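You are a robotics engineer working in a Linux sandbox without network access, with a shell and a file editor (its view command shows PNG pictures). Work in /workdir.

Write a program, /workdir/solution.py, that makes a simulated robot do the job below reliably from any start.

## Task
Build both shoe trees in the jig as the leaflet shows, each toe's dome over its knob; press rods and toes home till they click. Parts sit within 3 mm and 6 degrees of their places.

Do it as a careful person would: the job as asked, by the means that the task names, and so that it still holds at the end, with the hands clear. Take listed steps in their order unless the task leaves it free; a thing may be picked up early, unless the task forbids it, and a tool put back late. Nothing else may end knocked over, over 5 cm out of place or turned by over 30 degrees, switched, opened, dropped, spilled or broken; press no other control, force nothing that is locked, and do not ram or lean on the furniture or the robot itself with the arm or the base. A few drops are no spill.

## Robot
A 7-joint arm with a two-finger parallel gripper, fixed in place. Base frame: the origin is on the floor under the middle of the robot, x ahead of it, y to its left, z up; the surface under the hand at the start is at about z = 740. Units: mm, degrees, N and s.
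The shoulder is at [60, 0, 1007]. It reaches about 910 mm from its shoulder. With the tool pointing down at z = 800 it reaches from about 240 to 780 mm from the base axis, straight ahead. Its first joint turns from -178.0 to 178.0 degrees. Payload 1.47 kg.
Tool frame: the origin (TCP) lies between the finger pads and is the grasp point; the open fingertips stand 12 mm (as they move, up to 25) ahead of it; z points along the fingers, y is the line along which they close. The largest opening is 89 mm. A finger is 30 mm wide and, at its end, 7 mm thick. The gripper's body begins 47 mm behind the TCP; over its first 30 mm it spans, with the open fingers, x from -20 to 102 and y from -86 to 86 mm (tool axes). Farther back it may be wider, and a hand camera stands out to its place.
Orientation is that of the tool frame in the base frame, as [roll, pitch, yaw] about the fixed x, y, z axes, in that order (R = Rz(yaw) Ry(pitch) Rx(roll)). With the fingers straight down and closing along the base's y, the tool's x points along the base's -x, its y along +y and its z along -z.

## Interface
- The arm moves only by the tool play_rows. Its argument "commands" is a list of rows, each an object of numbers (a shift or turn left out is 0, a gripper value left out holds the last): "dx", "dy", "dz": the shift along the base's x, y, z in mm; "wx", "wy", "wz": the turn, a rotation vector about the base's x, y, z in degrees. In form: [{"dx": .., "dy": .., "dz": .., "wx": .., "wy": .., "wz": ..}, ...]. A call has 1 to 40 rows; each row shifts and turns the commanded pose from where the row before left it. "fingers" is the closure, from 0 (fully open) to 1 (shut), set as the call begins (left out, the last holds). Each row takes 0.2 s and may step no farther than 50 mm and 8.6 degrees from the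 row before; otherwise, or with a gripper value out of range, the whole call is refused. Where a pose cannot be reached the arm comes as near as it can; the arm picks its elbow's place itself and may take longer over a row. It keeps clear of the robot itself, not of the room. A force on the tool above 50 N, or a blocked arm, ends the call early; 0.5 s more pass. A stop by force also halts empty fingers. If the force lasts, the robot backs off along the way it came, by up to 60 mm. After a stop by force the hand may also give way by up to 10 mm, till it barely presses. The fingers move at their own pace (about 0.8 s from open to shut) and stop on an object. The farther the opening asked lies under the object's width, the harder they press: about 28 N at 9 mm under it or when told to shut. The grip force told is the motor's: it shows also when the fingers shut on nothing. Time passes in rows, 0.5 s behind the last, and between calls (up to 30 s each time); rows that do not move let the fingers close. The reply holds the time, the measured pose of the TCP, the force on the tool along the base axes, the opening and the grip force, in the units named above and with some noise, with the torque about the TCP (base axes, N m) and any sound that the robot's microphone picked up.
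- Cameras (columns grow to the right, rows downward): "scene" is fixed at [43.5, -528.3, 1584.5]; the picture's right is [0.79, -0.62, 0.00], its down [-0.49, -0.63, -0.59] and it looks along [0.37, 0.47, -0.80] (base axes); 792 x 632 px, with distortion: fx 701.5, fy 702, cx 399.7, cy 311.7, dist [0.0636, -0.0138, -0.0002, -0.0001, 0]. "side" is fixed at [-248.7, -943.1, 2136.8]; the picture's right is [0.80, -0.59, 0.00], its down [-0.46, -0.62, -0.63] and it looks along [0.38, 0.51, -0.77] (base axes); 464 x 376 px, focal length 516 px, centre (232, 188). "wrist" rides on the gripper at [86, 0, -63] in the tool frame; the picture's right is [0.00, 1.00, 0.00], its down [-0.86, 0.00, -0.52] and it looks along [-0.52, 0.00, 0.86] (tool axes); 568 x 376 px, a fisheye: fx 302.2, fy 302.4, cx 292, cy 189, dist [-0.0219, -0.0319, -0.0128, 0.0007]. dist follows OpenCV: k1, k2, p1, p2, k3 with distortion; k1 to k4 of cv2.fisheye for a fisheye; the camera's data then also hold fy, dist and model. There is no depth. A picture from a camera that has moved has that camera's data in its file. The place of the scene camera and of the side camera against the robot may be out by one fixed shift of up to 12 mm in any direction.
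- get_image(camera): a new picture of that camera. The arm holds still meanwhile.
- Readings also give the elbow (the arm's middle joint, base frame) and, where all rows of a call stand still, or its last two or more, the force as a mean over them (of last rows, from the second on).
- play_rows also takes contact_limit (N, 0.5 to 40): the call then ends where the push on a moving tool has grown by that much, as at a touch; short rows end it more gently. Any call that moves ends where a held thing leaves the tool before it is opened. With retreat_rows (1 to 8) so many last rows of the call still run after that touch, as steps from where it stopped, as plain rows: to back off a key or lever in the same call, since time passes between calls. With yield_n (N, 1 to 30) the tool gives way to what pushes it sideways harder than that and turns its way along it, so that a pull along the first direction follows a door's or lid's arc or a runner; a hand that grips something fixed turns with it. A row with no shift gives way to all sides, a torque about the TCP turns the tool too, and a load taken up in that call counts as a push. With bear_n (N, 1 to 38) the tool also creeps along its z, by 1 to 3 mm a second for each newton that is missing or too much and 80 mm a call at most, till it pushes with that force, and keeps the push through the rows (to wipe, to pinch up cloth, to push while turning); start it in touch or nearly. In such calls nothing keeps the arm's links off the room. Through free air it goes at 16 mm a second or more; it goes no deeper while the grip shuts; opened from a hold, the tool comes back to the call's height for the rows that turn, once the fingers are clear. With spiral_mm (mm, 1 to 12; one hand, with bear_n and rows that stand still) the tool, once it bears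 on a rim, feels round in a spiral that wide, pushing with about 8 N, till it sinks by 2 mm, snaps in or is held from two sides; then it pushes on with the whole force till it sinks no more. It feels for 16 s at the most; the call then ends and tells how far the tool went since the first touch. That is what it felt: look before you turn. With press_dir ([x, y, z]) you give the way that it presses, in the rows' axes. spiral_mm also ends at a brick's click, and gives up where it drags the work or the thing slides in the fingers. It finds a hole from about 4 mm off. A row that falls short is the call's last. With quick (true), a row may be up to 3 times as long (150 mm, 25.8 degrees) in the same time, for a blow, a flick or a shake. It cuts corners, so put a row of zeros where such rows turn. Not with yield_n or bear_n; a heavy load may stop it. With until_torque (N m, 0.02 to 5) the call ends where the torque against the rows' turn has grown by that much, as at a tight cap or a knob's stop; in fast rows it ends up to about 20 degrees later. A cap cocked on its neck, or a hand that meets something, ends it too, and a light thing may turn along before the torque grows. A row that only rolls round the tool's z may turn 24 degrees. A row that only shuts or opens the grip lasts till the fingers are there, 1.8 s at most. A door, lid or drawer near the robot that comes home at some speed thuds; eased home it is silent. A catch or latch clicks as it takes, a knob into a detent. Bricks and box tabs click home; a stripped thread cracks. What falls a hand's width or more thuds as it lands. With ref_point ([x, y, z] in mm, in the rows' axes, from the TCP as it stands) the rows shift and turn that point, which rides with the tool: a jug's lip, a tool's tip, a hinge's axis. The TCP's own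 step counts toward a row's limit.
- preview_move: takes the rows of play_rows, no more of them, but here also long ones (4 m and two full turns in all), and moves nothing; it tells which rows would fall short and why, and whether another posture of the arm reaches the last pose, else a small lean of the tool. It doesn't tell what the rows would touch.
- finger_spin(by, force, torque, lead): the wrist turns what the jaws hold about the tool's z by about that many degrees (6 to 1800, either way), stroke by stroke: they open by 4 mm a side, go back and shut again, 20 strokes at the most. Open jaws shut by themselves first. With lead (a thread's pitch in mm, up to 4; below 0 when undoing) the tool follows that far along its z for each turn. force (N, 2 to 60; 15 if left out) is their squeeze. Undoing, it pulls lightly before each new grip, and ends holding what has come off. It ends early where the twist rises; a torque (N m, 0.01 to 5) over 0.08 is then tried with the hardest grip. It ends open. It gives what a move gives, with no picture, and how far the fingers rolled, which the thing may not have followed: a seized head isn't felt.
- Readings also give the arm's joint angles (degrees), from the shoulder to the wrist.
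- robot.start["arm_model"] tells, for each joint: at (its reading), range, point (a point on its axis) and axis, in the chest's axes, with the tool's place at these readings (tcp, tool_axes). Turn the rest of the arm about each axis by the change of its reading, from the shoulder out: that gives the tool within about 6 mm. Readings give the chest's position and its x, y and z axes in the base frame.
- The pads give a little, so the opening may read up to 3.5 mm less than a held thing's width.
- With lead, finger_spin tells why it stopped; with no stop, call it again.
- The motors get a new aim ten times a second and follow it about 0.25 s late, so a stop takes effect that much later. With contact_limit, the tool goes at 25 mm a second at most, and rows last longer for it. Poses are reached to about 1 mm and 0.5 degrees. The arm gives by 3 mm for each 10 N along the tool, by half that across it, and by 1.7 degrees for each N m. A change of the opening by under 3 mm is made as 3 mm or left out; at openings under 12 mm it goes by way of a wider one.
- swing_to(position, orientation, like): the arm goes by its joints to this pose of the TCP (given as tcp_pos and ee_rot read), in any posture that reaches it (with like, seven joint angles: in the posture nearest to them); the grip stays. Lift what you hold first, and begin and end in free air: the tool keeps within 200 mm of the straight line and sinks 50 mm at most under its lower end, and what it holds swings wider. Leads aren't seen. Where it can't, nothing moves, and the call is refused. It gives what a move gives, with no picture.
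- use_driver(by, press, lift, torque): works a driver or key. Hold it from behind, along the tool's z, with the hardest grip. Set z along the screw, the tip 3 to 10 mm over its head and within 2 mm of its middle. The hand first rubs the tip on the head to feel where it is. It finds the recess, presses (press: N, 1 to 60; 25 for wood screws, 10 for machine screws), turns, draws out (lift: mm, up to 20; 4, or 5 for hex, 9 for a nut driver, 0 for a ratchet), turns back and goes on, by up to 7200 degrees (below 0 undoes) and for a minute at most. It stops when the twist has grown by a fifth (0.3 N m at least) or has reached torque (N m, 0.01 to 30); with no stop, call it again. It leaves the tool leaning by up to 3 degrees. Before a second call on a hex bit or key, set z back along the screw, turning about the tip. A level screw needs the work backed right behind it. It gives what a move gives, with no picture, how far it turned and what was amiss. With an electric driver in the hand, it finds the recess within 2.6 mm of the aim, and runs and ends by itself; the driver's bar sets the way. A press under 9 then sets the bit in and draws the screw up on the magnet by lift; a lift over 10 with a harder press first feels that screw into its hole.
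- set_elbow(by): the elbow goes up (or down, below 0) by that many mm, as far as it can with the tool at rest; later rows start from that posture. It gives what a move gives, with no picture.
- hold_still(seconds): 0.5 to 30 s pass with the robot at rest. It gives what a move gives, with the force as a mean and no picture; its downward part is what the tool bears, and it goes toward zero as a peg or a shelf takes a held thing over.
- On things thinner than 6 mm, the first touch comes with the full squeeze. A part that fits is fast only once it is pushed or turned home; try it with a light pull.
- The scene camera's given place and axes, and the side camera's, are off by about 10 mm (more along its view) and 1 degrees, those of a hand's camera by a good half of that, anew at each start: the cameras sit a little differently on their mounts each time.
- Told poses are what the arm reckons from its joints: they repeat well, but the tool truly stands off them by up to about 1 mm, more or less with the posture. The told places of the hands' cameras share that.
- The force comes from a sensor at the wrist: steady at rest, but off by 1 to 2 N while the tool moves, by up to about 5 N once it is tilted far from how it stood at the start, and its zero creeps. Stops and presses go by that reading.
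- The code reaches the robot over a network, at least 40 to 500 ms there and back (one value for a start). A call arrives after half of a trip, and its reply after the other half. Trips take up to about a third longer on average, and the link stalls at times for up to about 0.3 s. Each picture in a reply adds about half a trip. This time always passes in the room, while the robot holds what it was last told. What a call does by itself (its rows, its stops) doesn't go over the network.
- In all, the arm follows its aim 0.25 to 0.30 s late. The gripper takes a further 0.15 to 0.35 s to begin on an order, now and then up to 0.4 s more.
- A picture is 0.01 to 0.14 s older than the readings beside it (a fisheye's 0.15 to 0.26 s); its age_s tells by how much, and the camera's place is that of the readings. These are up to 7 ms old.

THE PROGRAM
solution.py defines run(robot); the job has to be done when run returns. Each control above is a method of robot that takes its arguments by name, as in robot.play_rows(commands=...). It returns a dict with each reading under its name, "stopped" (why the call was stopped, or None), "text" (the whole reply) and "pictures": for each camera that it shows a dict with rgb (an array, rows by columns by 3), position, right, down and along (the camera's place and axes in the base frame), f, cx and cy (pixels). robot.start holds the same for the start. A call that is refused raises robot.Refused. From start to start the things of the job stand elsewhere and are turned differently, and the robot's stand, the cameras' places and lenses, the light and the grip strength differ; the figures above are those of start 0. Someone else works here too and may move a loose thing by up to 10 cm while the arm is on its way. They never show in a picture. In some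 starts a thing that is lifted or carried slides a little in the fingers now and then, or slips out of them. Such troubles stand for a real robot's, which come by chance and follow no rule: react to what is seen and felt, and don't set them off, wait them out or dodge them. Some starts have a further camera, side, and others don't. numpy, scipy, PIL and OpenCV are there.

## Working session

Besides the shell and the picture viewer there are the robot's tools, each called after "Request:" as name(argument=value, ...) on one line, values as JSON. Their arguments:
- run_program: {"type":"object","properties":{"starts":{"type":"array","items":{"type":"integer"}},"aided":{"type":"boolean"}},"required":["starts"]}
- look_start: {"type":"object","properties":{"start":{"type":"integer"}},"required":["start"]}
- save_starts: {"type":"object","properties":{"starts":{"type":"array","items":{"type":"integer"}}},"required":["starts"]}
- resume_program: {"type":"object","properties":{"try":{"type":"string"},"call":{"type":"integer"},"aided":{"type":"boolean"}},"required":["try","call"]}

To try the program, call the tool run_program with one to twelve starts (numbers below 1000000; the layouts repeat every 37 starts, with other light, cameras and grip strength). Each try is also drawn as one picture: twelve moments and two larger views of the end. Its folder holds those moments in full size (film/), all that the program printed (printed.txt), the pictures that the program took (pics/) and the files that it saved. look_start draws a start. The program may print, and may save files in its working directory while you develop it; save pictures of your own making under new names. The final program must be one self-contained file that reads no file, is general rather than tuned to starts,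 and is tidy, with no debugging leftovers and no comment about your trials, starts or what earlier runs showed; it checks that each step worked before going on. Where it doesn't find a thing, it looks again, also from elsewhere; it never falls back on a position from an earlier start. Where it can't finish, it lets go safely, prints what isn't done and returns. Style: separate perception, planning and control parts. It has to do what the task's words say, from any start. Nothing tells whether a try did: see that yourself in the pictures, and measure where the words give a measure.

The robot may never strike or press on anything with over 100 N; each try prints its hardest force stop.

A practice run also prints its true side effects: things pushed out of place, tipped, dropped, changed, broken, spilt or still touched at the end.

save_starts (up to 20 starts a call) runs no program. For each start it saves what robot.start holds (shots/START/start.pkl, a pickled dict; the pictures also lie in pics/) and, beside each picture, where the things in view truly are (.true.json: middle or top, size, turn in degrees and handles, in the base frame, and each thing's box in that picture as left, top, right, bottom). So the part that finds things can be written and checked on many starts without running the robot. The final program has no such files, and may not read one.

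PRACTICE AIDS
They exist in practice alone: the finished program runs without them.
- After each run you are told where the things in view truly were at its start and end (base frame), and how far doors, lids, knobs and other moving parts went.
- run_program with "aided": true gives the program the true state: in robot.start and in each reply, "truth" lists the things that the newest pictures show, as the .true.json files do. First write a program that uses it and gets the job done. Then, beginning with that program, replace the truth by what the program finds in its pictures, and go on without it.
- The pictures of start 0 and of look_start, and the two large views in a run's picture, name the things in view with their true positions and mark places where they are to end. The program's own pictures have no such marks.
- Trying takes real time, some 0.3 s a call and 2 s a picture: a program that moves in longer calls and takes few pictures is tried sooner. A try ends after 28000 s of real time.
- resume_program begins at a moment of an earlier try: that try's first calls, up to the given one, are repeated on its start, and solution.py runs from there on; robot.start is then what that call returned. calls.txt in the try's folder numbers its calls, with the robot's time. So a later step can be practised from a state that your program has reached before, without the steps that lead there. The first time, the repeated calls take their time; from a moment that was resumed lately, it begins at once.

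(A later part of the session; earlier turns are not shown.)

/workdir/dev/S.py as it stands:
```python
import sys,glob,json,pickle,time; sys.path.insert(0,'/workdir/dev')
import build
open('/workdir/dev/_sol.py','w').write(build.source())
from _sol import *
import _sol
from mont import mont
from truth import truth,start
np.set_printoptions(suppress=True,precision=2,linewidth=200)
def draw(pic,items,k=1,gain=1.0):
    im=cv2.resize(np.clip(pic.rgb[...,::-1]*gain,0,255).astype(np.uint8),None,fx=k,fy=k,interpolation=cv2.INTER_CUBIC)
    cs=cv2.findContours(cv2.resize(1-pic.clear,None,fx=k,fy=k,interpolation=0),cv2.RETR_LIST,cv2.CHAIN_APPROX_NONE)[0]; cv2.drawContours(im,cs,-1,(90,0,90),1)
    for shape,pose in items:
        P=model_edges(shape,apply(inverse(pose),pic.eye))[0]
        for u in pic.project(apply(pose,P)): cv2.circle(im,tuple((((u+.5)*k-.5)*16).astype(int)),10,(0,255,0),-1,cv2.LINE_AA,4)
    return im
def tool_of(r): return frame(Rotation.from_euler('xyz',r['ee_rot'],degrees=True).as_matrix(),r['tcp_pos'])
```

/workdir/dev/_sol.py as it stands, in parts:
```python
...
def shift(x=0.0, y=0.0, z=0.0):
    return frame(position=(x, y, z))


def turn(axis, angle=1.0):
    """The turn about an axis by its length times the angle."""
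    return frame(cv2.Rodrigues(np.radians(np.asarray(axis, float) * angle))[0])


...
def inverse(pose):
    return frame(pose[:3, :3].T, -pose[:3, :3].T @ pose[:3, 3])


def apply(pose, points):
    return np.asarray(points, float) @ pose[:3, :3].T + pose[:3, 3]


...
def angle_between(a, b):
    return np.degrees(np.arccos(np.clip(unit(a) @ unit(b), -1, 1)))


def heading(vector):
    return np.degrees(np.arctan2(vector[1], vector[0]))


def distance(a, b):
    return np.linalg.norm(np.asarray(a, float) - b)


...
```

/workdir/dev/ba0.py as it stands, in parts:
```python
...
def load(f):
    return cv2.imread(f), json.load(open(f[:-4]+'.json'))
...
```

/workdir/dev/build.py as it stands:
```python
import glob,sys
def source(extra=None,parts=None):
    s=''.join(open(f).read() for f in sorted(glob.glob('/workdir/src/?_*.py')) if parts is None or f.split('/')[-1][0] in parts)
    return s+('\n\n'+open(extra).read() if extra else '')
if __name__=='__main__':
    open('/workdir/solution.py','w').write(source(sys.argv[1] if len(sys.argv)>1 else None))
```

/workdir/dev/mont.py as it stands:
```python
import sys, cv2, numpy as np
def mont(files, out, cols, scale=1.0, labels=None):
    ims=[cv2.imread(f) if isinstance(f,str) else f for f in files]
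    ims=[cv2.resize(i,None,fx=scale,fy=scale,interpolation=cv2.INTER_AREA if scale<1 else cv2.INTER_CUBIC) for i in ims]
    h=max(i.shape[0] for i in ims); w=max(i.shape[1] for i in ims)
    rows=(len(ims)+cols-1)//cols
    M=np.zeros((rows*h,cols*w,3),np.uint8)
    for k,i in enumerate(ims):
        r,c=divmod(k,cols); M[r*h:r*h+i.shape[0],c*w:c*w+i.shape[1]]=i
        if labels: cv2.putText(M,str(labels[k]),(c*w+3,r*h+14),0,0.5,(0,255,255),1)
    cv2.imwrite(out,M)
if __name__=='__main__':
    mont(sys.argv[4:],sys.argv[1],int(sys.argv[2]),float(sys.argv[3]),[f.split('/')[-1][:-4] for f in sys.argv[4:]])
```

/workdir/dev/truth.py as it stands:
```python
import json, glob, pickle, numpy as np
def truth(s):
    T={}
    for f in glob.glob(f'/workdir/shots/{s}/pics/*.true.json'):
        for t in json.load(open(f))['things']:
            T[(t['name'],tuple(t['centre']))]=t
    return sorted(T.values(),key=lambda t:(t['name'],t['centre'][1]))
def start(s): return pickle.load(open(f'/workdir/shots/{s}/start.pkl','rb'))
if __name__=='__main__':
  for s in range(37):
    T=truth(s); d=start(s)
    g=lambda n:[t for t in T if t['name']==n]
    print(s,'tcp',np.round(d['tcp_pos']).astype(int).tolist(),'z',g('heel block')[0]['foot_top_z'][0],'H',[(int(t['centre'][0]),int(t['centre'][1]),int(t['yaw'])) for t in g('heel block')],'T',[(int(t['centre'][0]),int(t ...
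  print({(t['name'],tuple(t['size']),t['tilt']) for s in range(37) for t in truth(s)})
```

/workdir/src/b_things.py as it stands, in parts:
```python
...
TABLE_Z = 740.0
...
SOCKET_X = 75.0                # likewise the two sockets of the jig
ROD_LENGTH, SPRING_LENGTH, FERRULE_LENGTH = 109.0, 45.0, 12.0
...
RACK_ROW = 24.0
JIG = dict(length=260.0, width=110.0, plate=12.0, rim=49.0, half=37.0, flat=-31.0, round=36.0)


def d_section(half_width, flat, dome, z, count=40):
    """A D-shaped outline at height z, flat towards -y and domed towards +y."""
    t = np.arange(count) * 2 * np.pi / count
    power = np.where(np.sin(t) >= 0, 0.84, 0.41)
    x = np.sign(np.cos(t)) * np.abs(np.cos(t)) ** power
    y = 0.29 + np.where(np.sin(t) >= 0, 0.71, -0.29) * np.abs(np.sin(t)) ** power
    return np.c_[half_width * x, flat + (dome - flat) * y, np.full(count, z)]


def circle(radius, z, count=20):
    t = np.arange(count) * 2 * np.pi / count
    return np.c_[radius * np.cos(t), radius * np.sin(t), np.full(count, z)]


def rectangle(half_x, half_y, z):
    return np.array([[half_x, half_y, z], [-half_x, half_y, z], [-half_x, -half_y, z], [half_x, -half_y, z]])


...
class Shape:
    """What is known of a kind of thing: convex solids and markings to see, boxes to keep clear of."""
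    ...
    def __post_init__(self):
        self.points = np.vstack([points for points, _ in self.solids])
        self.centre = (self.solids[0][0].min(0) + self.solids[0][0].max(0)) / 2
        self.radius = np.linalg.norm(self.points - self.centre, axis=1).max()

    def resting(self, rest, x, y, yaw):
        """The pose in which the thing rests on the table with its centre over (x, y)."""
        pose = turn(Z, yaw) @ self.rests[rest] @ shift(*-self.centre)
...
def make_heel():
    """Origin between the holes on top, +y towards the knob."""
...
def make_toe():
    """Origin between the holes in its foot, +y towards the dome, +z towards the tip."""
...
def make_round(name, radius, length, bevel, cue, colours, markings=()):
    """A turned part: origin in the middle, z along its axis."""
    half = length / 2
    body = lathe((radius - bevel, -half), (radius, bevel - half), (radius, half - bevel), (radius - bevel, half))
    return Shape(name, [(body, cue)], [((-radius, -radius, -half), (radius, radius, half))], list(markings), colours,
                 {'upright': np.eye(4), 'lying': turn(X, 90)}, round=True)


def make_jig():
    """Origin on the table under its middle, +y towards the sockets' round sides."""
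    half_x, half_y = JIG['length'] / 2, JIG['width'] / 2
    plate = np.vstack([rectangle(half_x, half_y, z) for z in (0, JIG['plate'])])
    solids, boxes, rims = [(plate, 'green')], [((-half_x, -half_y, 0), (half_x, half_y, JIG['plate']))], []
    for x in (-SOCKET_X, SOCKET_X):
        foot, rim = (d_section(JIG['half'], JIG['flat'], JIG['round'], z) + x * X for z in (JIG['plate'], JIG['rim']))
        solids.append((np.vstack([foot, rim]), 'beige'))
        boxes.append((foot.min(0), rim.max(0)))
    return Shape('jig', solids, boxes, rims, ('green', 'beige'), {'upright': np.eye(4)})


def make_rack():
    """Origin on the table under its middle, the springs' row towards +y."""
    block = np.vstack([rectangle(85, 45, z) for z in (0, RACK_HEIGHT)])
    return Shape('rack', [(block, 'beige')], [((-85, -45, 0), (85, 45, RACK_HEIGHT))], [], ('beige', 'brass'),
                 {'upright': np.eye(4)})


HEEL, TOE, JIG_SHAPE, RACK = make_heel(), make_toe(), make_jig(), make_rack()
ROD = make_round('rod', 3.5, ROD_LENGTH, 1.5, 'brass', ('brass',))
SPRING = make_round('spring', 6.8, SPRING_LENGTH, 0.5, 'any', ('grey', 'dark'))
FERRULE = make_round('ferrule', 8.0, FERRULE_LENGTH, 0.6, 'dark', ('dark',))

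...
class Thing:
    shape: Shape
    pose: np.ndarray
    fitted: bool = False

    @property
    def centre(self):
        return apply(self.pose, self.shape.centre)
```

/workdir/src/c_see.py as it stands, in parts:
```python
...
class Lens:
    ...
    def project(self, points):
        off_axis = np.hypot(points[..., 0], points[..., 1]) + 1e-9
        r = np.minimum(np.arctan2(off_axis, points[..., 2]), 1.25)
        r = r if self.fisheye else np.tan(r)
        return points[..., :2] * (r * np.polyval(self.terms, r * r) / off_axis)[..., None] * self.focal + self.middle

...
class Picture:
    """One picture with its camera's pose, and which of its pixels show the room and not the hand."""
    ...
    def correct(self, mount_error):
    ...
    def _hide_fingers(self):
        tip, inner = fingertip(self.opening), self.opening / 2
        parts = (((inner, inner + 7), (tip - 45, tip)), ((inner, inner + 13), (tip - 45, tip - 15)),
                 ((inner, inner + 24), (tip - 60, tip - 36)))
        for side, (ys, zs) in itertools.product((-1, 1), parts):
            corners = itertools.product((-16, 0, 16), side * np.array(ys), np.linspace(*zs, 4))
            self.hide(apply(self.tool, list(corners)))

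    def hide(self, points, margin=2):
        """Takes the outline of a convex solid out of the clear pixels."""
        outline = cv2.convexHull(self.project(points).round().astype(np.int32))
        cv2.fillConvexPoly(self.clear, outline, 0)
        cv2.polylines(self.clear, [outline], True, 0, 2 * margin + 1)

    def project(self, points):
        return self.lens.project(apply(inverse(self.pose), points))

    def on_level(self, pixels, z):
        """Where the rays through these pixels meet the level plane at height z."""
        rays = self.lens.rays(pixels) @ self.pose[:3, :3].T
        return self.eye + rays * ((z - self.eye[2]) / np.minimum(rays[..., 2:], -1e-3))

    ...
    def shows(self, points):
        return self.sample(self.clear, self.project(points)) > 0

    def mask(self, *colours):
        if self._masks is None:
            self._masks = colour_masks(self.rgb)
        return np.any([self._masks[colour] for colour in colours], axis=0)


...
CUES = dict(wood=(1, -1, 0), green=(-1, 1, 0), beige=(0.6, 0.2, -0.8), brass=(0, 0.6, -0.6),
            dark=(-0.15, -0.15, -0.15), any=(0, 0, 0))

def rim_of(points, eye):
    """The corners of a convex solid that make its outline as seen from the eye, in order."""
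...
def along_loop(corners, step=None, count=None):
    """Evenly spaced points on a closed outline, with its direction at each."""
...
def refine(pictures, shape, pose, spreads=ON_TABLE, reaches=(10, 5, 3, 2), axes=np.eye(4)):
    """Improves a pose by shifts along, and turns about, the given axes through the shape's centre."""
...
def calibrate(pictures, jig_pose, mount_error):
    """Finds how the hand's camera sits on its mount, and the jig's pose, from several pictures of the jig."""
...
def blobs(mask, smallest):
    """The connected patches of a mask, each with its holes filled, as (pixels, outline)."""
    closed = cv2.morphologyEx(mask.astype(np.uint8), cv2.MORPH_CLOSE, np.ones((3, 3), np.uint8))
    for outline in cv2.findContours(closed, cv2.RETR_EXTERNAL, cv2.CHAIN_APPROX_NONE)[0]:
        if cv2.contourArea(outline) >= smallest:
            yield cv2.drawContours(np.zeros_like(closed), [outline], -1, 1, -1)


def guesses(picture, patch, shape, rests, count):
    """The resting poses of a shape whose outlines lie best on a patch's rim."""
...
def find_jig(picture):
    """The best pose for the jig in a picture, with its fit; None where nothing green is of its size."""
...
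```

View /workdir/out/m1.png

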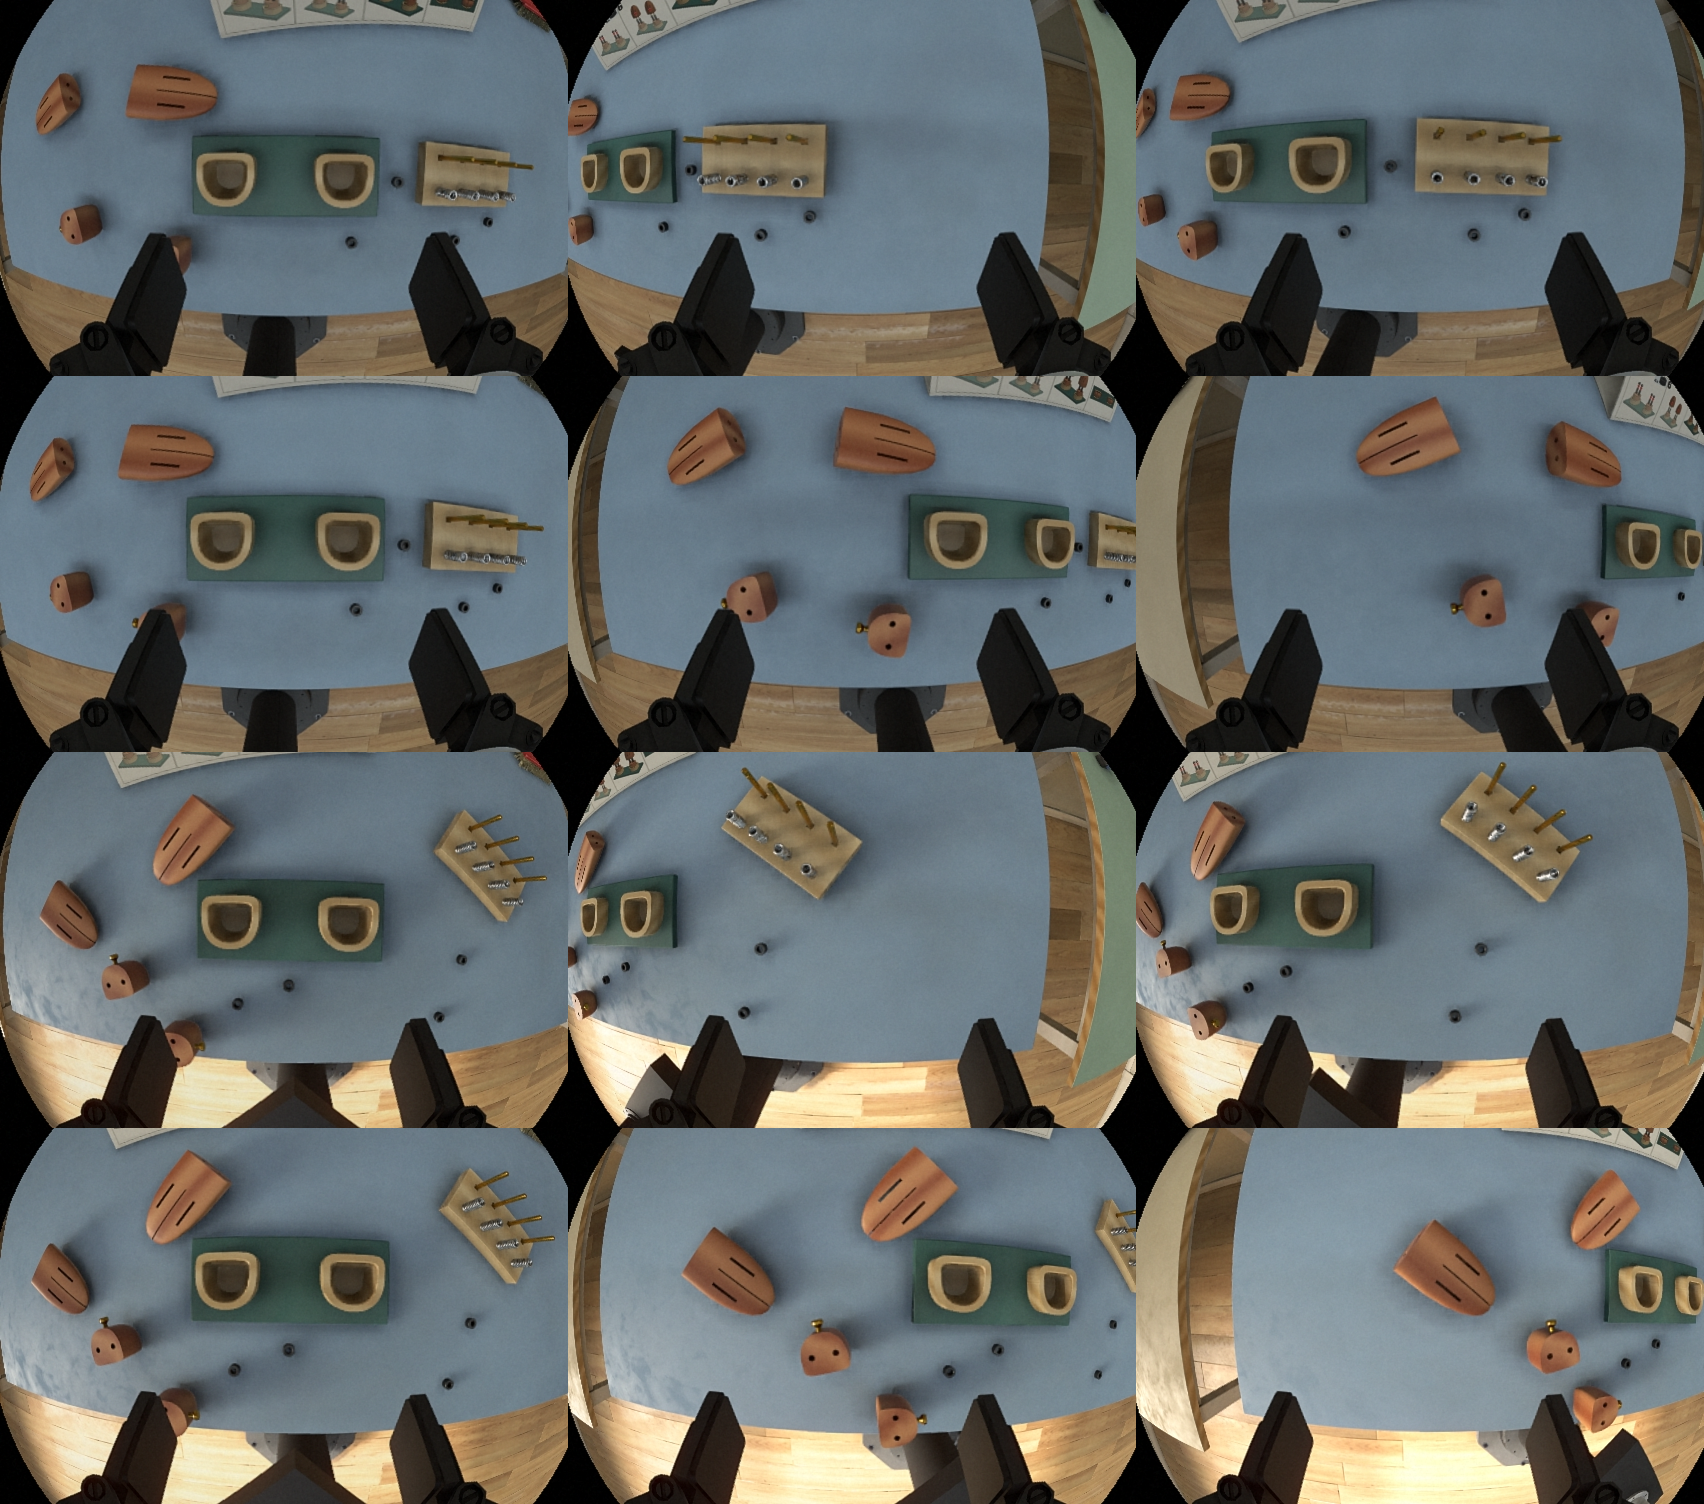

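```bash
cd /workdir && python3 - <<'E'
import re
p='src/b_things.py'; s=open(p).read()
s=s.replace("""JIG = dict(length=260.0, width=110.0, plate=12.0, rim=49.0, half=37.0, flat=-31.0, round=36.0)
""","""PLATE_HEIGHT, RIM_HEIGHT = 15.0, 49.2
LEAFLET_WIDTH, LEAFLET_HEIGHT, LEAFLET_LEAN = 424.0, 305.0, 28.0
""")
s=s.replace("def d_section(half_width, flat, dome, z, count=40):","def d_section(half_width, flat, dome, z, widest=0.29, count=40):")
s=s.replace("y = 0.29 + np.where(np.sin(t) >= 0, 0.71, -0.29) * np.abs(np.sin(t)) ** power","y = widest + ((np.sin(t) >= 0) - widest) * np.abs(np.sin(t)) ** power")
a=s.index("    half_x, half_y = JIG['length']"); b=s.index("def make_rack")
s=s[:a]+'''    plate = np.vstack([rectangle(129.6, 54.6, z) for z in (0, PLATE_HEIGHT)])
    sockets = [np.vstack([d_section(37, -31, 36.1, z, 0.36) for z in (PLATE_HEIGHT, RIM_HEIGHT)]) + x * X
               for x in (-SOCKET_X, SOCKET_X)]
    return Shape('jig', [(plate, 'green')] + [(socket, 'beige') for socket in sockets],
                 [(solid.min(0), solid.max(0)) for solid in (plate, *sockets)])


'''+s[b:]
s=s.replace("[], ('beige', 'brass'),\n                 {'upright': np.eye(4)})","[], ('beige',),\n                 {'upright': np.eye(4)})")
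s=s.replace('''HEEL, TOE, JIG_SHAPE, RACK = make_heel(), make_toe(), make_jig(), make_rack()
''','''def make_leaflet():
    """Origin in the middle of its lower edge, z up along its face, +y out of its face."""
    half = LEAFLET_WIDTH / 2
    board = np.vstack([rectangle(half, 0.5, z) for z in (0, LEAFLET_HEIGHT)])
    return Shape('leaflet', [(board, 'paper')], [((-half - 5, -200, -5), (half + 5, 3, LEAFLET_HEIGHT + 10))])


HEEL, TOE, JIG, RACK, LEAFLET = make_heel(), make_toe(), make_jig(), make_rack(), make_leaflet()
''')
s=s.replace("FERRULE = make_round('ferrule', 8.0, FERRULE_LENGTH, 0.6, 'dark', ('dark',))","FERRULE = make_round('ferrule', 8.0, FERRULE_LENGTH, 0.6, 'dark', ('dark', 'grey'))")
open(p,'w').write(s)
p='src/c_see.py'; s=open(p).read()
s=s.replace("JIG_SHAPE","JIG").replace("JIG['plate']","PLATE_HEIGHT")
s=s.replace("dark=(-0.15, -0.15, -0.15), any=(0, 0, 0))","paper=(0.8, 0, -0.5), dark=(-0.15, -0.15, -0.15), any=(0, 0, 0))")
s=s.replace('''    def hide(self, points, margin=2):
        """Takes the outline of a convex solid out of the clear pixels."""
        outline = cv2.convexHull(self.project(points).round().astype(np.int32))
        cv2.fillConvexPoly(self.clear, outline, 0)
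        cv2.polylines(self.clear, [outline], True, 0, 2 * margin + 1)
''','''    def covered(self, solids, margin=0):
        """The pixels that convex solids cover."""
        mask = np.zeros(self.rgb.shape[:2], np.uint8)
        for points in solids:
            outline = self.project(along_loop(rim_of(points, self.eye), count=60)[0]).round().astype(np.int32)
            cv2.fillPoly(mask, [outline], 1)
            cv2.polylines(mask, [outline], True, 1, 2 * margin + 1)
        return mask > 0
''')
s=s.replace('''            corners = itertools.product((-16, 0, 16), side * np.array(ys), np.linspace(*zs, 4))
            self.hide(apply(self.tool, list(corners)))
''','''            corners = list(itertools.product((-16, 16), side * np.array(ys), zs))
            self.clear[self.covered([apply(self.tool, corners)], 2)] = 0
''')
s+='''

def find_table(pictures):
    """The outline of the blue table top, as far as the pictures show it."""
    spots = []
    for picture in pictures:
        blue = cv2.erode((picture.mask('table') & (picture.clear > 0)).astype(np.uint8), np.ones((9, 9), np.uint8))
        for patch in blobs(blue, 15000):
            spots.append(picture.on_level(np.argwhere(patch)[::7, ::-1], TABLE_Z))
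    return cv2.convexHull(np.float32(np.vstack(spots)[:, :2])) if spots else None


def inside_by(outline, point):
    return cv2.pointPolygonTest(outline, (float(point[0]), float(point[1])), True)


def find_leaflet(pictures, jig):
    """The leaflet's pose, from the straight line near the jig along which paper meets the table; or None."""
    spots = []
    for picture in pictures:
        by_table = cv2.dilate(picture.mask('table').astype(np.uint8), np.ones((5, 5), np.uint8)) > 0
        paper = cv2.morphologyEx(picture.mask('grey').astype(np.uint8), cv2.MORPH_OPEN, np.ones((3, 3), np.uint8))
        for patch in blobs(paper & picture.clear, 1200):
            spots.append(picture.on_level(np.argwhere((patch > 0) & by_table)[:, ::-1], TABLE_Z))
    if not spots:
        return None
    spots = np.unique((np.vstack(spots) / 3).round(), axis=0) * 3
    best = 25, None
    for yaw in np.arange(-40, 40):
        local = apply(inverse(jig @ turn(Z, yaw)), spots)
        for y in np.arange(-330, -70, 3):
            cells = np.unique((local[np.abs(local[:, 1] - y) < 3, 0] / 6).round()) * 6
            cells = cells[np.abs(cells - np.median(cells)) < 0.75 * LEAFLET_WIDTH] if len(cells) else cells
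            if len(cells) > best[0]:
                best = len(cells), jig @ turn(Z, yaw) @ shift((cells[1] + cells[-2]) / 2, y) @ turn(X, LEAFLET_LEAN)
    return None if best[1] is None else refine(pictures, LEAFLET, best[1], reaches=(6, 3, 2))[0]


def overlap(thing, other):
    """Whether either thing has its middle inside the other."""
    return any(np.all((low <= point) & (point <= high))
               for a, b in ((thing, other), (other, thing))
               for point in [apply(inverse(a.pose), b.centre)] for low, high in a.shape.boxes)


def patches_of(picture, shapes, known, table):
    """The patches on the table that have the shapes' colour and about their size, and are none of the known things."""
    colours = picture.mask(*shapes[0].colours) & (picture.clear > 0)
    colours &= ~picture.covered([solid for thing in known for solid in thing.solids], 2)
    for patch in blobs(colours, 12):
        middle = np.argwhere(patch)[:, ::-1].mean(0)
        spot = picture.on_level(middle, TABLE_Z + 15)
        area = patch.sum() * (distance(spot, picture.eye) / picture.lens.focal[0]) ** 2
        slant = angle_between(spot - picture.eye, -Z)
        if slant < 62 and inside_by(table, spot) > -25 and any(0.3 < area / shape.area < 3.5 for shape in shapes):
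            yield slant, picture, patch


def explain(pictures, picture, patch, shapes):
    """The resting thing that best accounts for a patch, and how well, from 0 to 1."""
    best = None, 0.0
    for shape in shapes:
        for _, _, guess in guesses(picture, patch, shape, shape.rests, 2 if shape.round else 5):
            pose = refine([picture], shape, guess, shape.on_table, (8, 4, 2))[0]
            views = [other for other in pictures if other is picture or other.has_view_of(apply(pose, shape.centre))]
            pose, fit = refine(views, shape, pose, shape.on_table, (4, 2))
            thing = Thing(shape, pose)
            outline = picture.covered(thing.solids) & (picture.clear > 0)
            shared = np.sum(outline & (patch > 0))
            score = fit.support * np.sqrt(shared / max(1, outline.sum()) * shared / patch.sum()) ** 0.7
            if score > best[1]:
                best = thing, score
    return best


def find_things(pictures, shapes, known, table, wanted, least=0.45):
    """Up to so many things of these shapes, all of one colour, that rest on the table beside the known ones."""
    found = []
    patches = [patch for picture in pictures for patch in patches_of(picture, shapes, known, table)]
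    for _, picture, patch in sorted(patches, key=lambda entry: entry[0]):
        taken = picture.covered([solid for thing, score in found if score > 0.7 for solid in thing.solids], 2)
        if np.sum(patch & ~taken) > 0.35 * patch.sum():
            found.append(explain(pictures, picture, patch & ~taken, shapes))
    chosen = []
    for thing, score in sorted(found, key=lambda entry: -entry[1]):
        if score > least and not any(overlap(thing, other) for other in known + chosen):
            thing.score = score
            chosen.append(thing)
    return chosen[:wanted]
'''
s=s.replace('''    def mask(self, *colours):''','''    def has_view_of(self, point):
        return bool(self.shows(point)) and angle_between(point - self.eye, self.pose[:3, 2]) < 48

    def mask(self, *colours):''')
open(p,'w').write(s)
p='src/b_things.py'; s=open(p).read()
s=s.replace('''        self.radius = np.linalg.norm(self.points - self.centre, axis=1).max()
''','''        self.radius = np.linalg.norm(self.points - self.centre, axis=1).max()
        self.area = 0.8 * np.prod(np.sort(np.ptp(self.points, axis=0))[1:])
        self.on_table = (30, 30, 1.5, 4, 4, 30) if self.name == 'toe' else (30, 30, 0.3, 0.1, 0.1, 30)
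''')
s+='''
    @property
    def solids(self):
        return [apply(self.pose, points) for points, _ in self.shape.solids]
'''
open(p,'w').write(s)
E
cat > dev/t_find.py <<'E'
import sys; sys.path.insert(0,'dev')
from S import *
ims=[]
for s in (1,2,5):
    log=pickle.load(open(f'runs/007_start{s}/log.pkl','rb'))
    pics=[Picture(*l) for l in log]
    jig,f=find_jig(pics[0])
    me,jp,fit=calibrate(pics[:8]+pics[9:12],jig,np.eye(4))
    for p in pics: p.correct(me)
    V=[pics[0]]+pics[8:]
    t=time.time(); table=find_table(V); known=[Thing(JIG,jp)]
    L=find_leaflet(pics,jp); print(s,jp[:3,3],'leaflet',(inverse(jp)@L)[:3,3],heading((inverse(jp)@L)[:,0]),time.time()-t); known.append(Thing(LEAFLET,L))
    T=truth(s)
    for shapes,n in (([RACK],3),([HEEL,TOE],6),([FERRULE],6)):
        t=time.time(); F=find_things(V,shapes,known,table,n,0.2); print(round(time.time()-t,1))
        for f in F:
            c=apply(f.pose,(0,9,-35)) if f.shape is HEEL else apply(f.pose,(0,2.5,63)) if f.shape is TOE else f.centre
            tt=min(T,key=lambda t:distance(t['centre'],c))
            print('  ',f.shape.name,round(f.score,2),tt['name'],c-tt['centre'],tt['yaw'],f.pose[2,:3])
        known+=[f for f in F if f.score>.45]
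    for p in V[1:6:2]:
        im=draw(p,[(k.shape,k.pose) for k in known])
        for u in p.project(along_loop(np.c_[table[:,0],np.full(len(table),740)],8)[0]): cv2.circle(im,tuple(u.astype(int)),1,(0,0,255))
        ims.append(im)
mont(ims,'out/m1.png',3)
E
python3 dev/t_find.py
```

```text
1 [649.42 -50.13 740.05] leaflet [-113.04 -232.51    1.96] 8.107062595080903 0.4280965328216553
0.2
   rack 0.91 coil spring [ 23.54  19.12 -36.47] 88.0 [ 0. -0.  1.]
   rack 0.28 toe block [-228.08  322.81   -1.02] -157.0 [ 0. -0.  1.]
   rack 0.24 spring ferrule [-205.55 -391.72    8.  ] 67.0 [-0. -0.  1.]
1.7
   toe 0.97 toe block [-0.33 -0.61 -2.12] -6.0 [ 0.12 -0.97 -0.22]
   toe 0.97 toe block [-0.97  0.66 -3.19] -157.0 [ 0.12 -0.97 -0.22]
   heel 0.94 heel block [-1.01 -0.46 -0.41] -168.0 [-0. -0.  1.]
   heel 0.92 heel block [-0.7  -0.8  -0.18] 173.0 [-0. -0.  1.]
0.9
   ferrule 0.8 spring ferrule [0.14 0.81 1.94] 67.0 [0. 1. 0.]
   ferrule 0.76 spring ferrule [ 0.52 -0.31  1.93] -114.0 [-0.  1. -0.]
   ferrule 0.75 spring ferrule [-0.29  0.71  1.9 ] 156.0 [0. 1. 0.]
   ferrule 0.69 spring ferrule [0.36 1.   1.93] -139.0 [0. 1. 0.]
2 [353.55 424.64 740.87] leaflet [  80.93 -250.25    1.56] 6.879524521527873 0.4118061065673828
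0.2
   rack 0.89 coil spring [ 26.31 -15.98 -36.  ] 99.0 [ 0. -0.  1.]
   rack 0.32 spring ferrule [ 178.69 -348.16    7.99] 66.0 [ 0. -0.  1.]
   rack 0.24 toe block [-364.    170.35   -0.99] 9.0 [-0.  0.  1.]
1.2
   toe 0.94 toe block [-0.92  0.03 -0.48] 9.0 [ 0.12 -0.97 -0.23]
   heel 0.94 heel block [-0.94  0.64  0.06] 150.0 [-0. -0.  1.]
   heel 0.94 heel block [-0.89  0.21  0.17] 52.0 [ 0. -0.  1.]
   toe 0.93 toe block [-0.41 -0.14 -0.24] -87.0 [ 0.11 -0.97 -0.23]
0.8
   ferrule 0.88 spring ferrule [-0.15  0.62  1.94] 66.0 [-0.  1. -0.]
   ferrule 0.85 spring ferrule [-0.13  0.61  1.88] -168.0 [0. 1. 0.]
   ferrule 0.84 spring ferrule [-0.33  0.93  1.9 ] 166.0 [-0.  1.  0.]
   ferrule 0.81 spring ferrule [0.2  0.27 1.9 ] -22.0 [ 0.  1. -0.]
   ferrule 0.22 toe block [35.7  44.75 -7.02] 9.0 [ 0.  1. -0.]
5 [388.81 317.71 740.83] leaflet [ -99.17 -196.2     2.5 ] 21.012250588349712 0.4033346176147461
0.3
   rack 0.85 coil spring [ 24.29  17.62 -36.3 ] 166.0 [-0. -0.  1.]
   rack 0.4 spring ferrule [ 176.09 -257.62    8.01] -170.0 [-0. -0.  1.]
   rack 0.38 heel block [-290.81   80.11  -21.01] 171.0 [ 0. -0.  1.]
2.4
   toe 0.95 toe block [ 0.21 -0.46 -0.95] 139.0 [ 0.12 -0.96 -0.24]
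   heel 0.93 heel block [-0.37 -0.94 -0.04] 171.0 [-0. -0.  1.]
   toe 0.9 toe block [ 0.12 -0.74  0.87] 178.0 [ 0.11 -0.96 -0.24]
   heel 0.44 heel block [11.76  5.06  0.02] -12.0 [-0.  0.  1.]
0.8
   ferrule 0.91 spring ferrule [-0.06 -1.07 -0.04] 40.0 [0. 0. 1.]
   ferrule 0.84 spring ferrule [-1.66  0.24  1.96] -170.0 [0. 1. 0.]
   ferrule 0.83 spring ferrule [-1.65 -0.37  1.95] -48.0 [ 0.  1. -0.]
   ferrule 0.77 spring ferrule [-1.48 -1.05  1.92] 113.0 [0. 1. 0.]
```

View /workdir/out/m1.png

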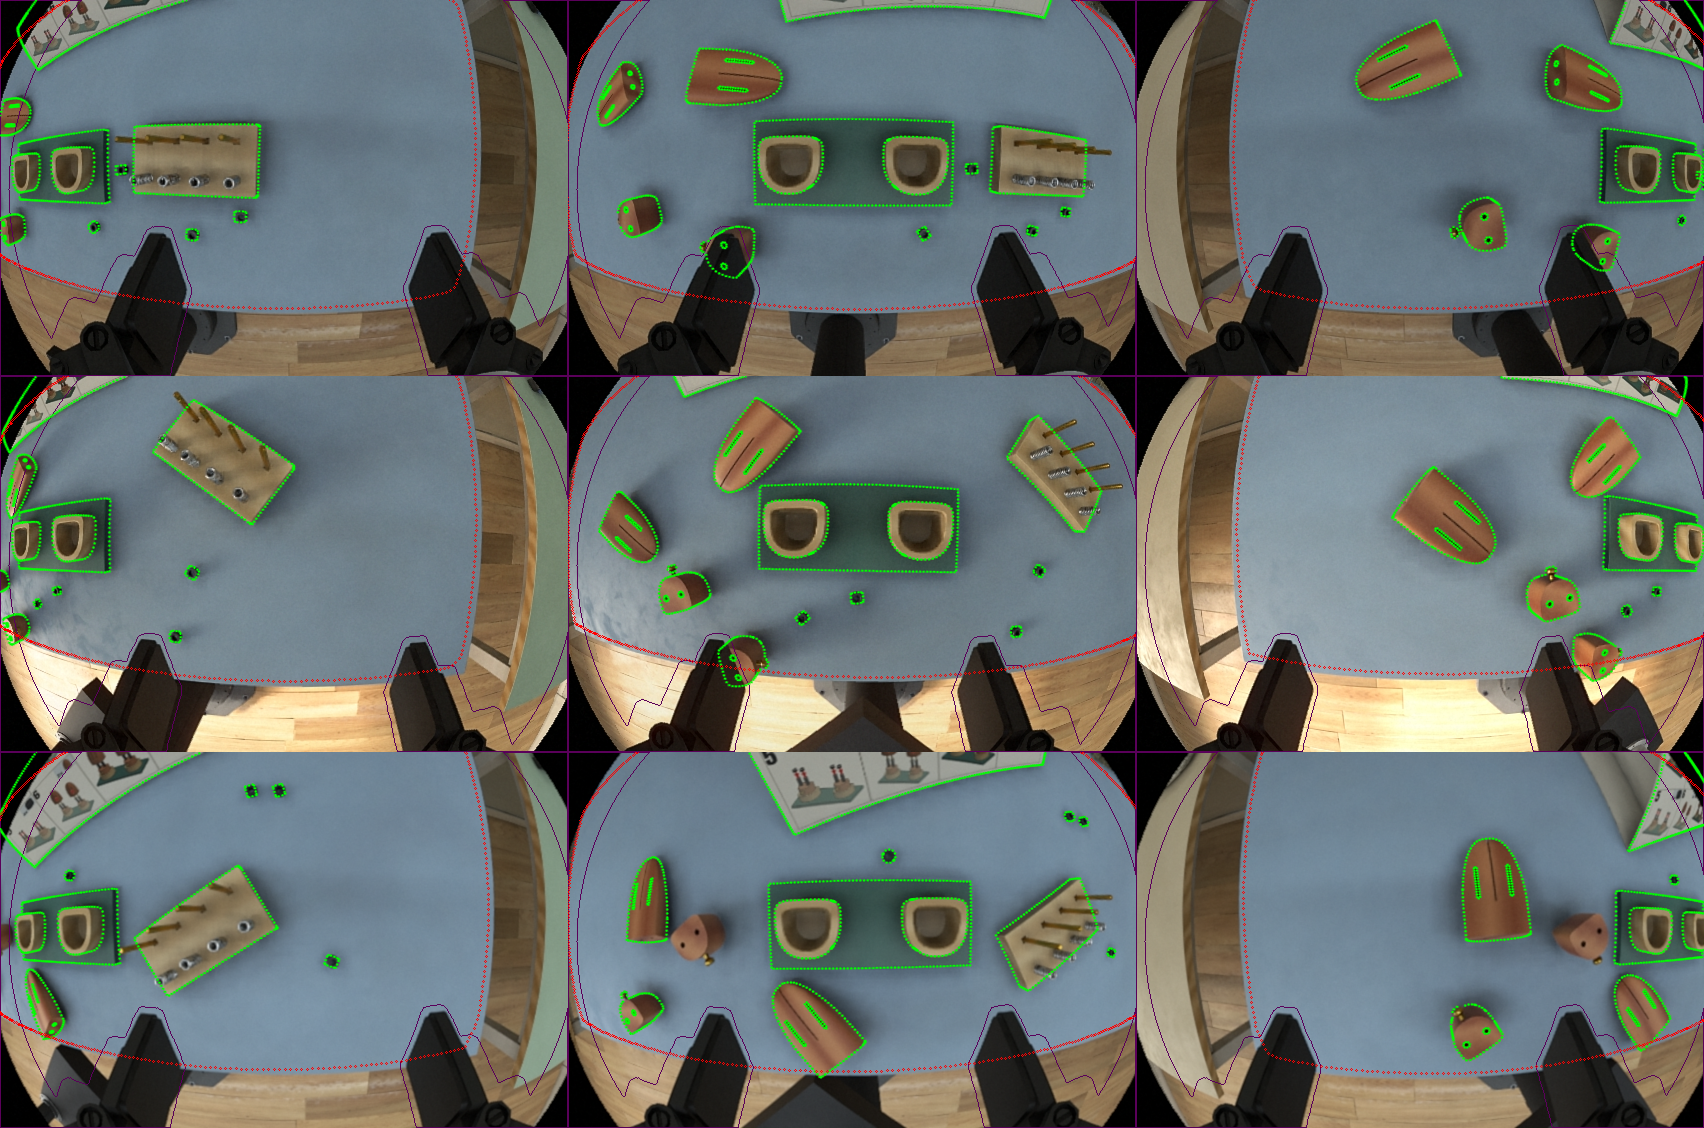

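```bash
cd /workdir && python3 - <<'E'
import sys; sys.path.insert(0,'dev')
from S import *
for s in range(37):
    d=start(s); print(s,np.round(d['joint angles']).astype(int).tolist(),np.round(d['tcp_pos']).astype(int).tolist(),np.round(d['ee_rot']).astype(int).tolist(),int(d['elbow'][2]))
E
```

```text
0 [80, 60, -120, 116, 50, 100, 132] [462, -33, 1036] [180, 0, -180] 1177
1 [-31, -7, -10, 109, -1, 78, 139] [389, -297, 1060] [180, 0, 180] 1304
2 [98, 2, 0, 99, 0, 79, -81] [-13, 484, 1061] [-180, 0, 180] 1297
3 [55, -8, 1, 113, 0, 74, -125] [310, 363, 1038] [-180, 0, -180] 1303
4 [48, -10, 0, 125, 0, 66, -132] [339, 312, 986] [180, 0, -180] 1305
5 [41, -4, 1, 110, 0, 74, -138] [404, 304, 1033] [-180, 0, -180] 1303
6 [-32, -6, 2, 106, 0, 80, 150] [449, -223, 1072] [-180, 0, -180] 1304
7 [-103, -42, 61, 117, 36, 87, 128] [442, -138, 1038] [180, 0, -180] 1240
8 [93, -38, -58, 113, -32, 89, -138] [453, 96, 1069] [-180, 0, 180] 1255
9 [73, -38, -42, 138, -25, 74, -135] [374, 124, 988] [180, 0, 180] 1261
10 [58, -9, 1, 114, 0, 74, -122] [289, 369, 1041] [-180, 0, 180] 1305
11 [90, -37, -65, 116, -33, 83, -145] [480, 53, 1028] [-180, 0, 180] 1254
12 [93, -37, -58, 111, -30, 91, -139] [453, 94, 1082] [-180, 0, -180] 1258
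13 [37, 2, 3, 108, 0, 71, -140] [435, 309, 1010] [-180, 0, 180] 1297
14 [40, -12, 1, 112, 0, 80, -139] [372, 275, 1074] [-180, 0, 180] 1304
15 [66, 1, 2, 97, 0, 82, -112] [241, 446, 1082] [-180, 0, -180] 1299
16 [77, -9, 1, 120, 0, 68, -102] [148, 421, 1004] [-180, 0, -180] 1305
17 [97, -32, -65, 122, -30, 75, -135] [454, 138, 994] [180, 0, 180] 1266
18 [67, -14, -36, 111, -8, 81, -146] [437, 190, 1074] [-180, 0, 180] 1301
19 [65, -27, 2, 130, 1, 77, -114] [190, 315, 1044] [-180, 0, -180] 1291
20 [70, -35, -33, 122, -18, 88, -138] [368, 135, 1088] [180, 0, -180] 1273
21 [68, 2, 3, 104, 0, 74, -110] [226, 459, 1034] [180, 0, -180] 1297
22 [35, 1, 3, 107, 0, 72, -142] [443, 299, 1018] [-180, 0, -180] 1299
23 [90, -43, -61, 118, -37, 88, -141] [460, 47, 1039] [180, 0, -180] 1238
24 [56, -19, 0, 123, 0, 76, -124] [273, 316, 1048] [-180, 0, 180] 1300
25 [-50, -21, 0, 132, 0, 70, 130] [295, -281, 1007] [-180, 0, 180] 1299
26 [72, -40, -38, 126, -24, 88, -138] [376, 98, 1066] [-180, 0, -180] 1258
27 [75, -52, -53, 127, -38, 90, -145] [415, -10, 1031] [180, 0, -180] 1213
28 [72, -27, -44, 132, -20, 70, -141] [410, 136, 989] [180, 0, 180] 1285
29 [45, -3, 1, 105, 0, 78, -134] [382, 333, 1060] [-180, 0, 180] 1302
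30 [24, 2, 9, 111, 0, 67, -146] [462, 268, 991] [-180, 0, -180] 1298
31 [-98, -47, 63, 120, 41, 87, 132] [455, -85, 1019] [-180, 0, -180] 1223
32 [58, -23, -23, 130, -9, 72, -141] [376, 187, 1013] [180, 0, -180] 1295
33 [89, -1, 0, 114, 0, 67, -91] [70, 469, 992] [-180, 0, 180] 1301
34 [50, -14, -14, 114, -3, 79, -143] [403, 227, 1070] [180, 0, 180] 1304
35 [83, -14, 0, 114, 0, 80, -96] [105, 403, 1074] [-180, 0, 180] 1303
36 [21, 1, 8, 110, 0, 69, -152] [483, 227, 1005] [180, 0, 180] 1299
```

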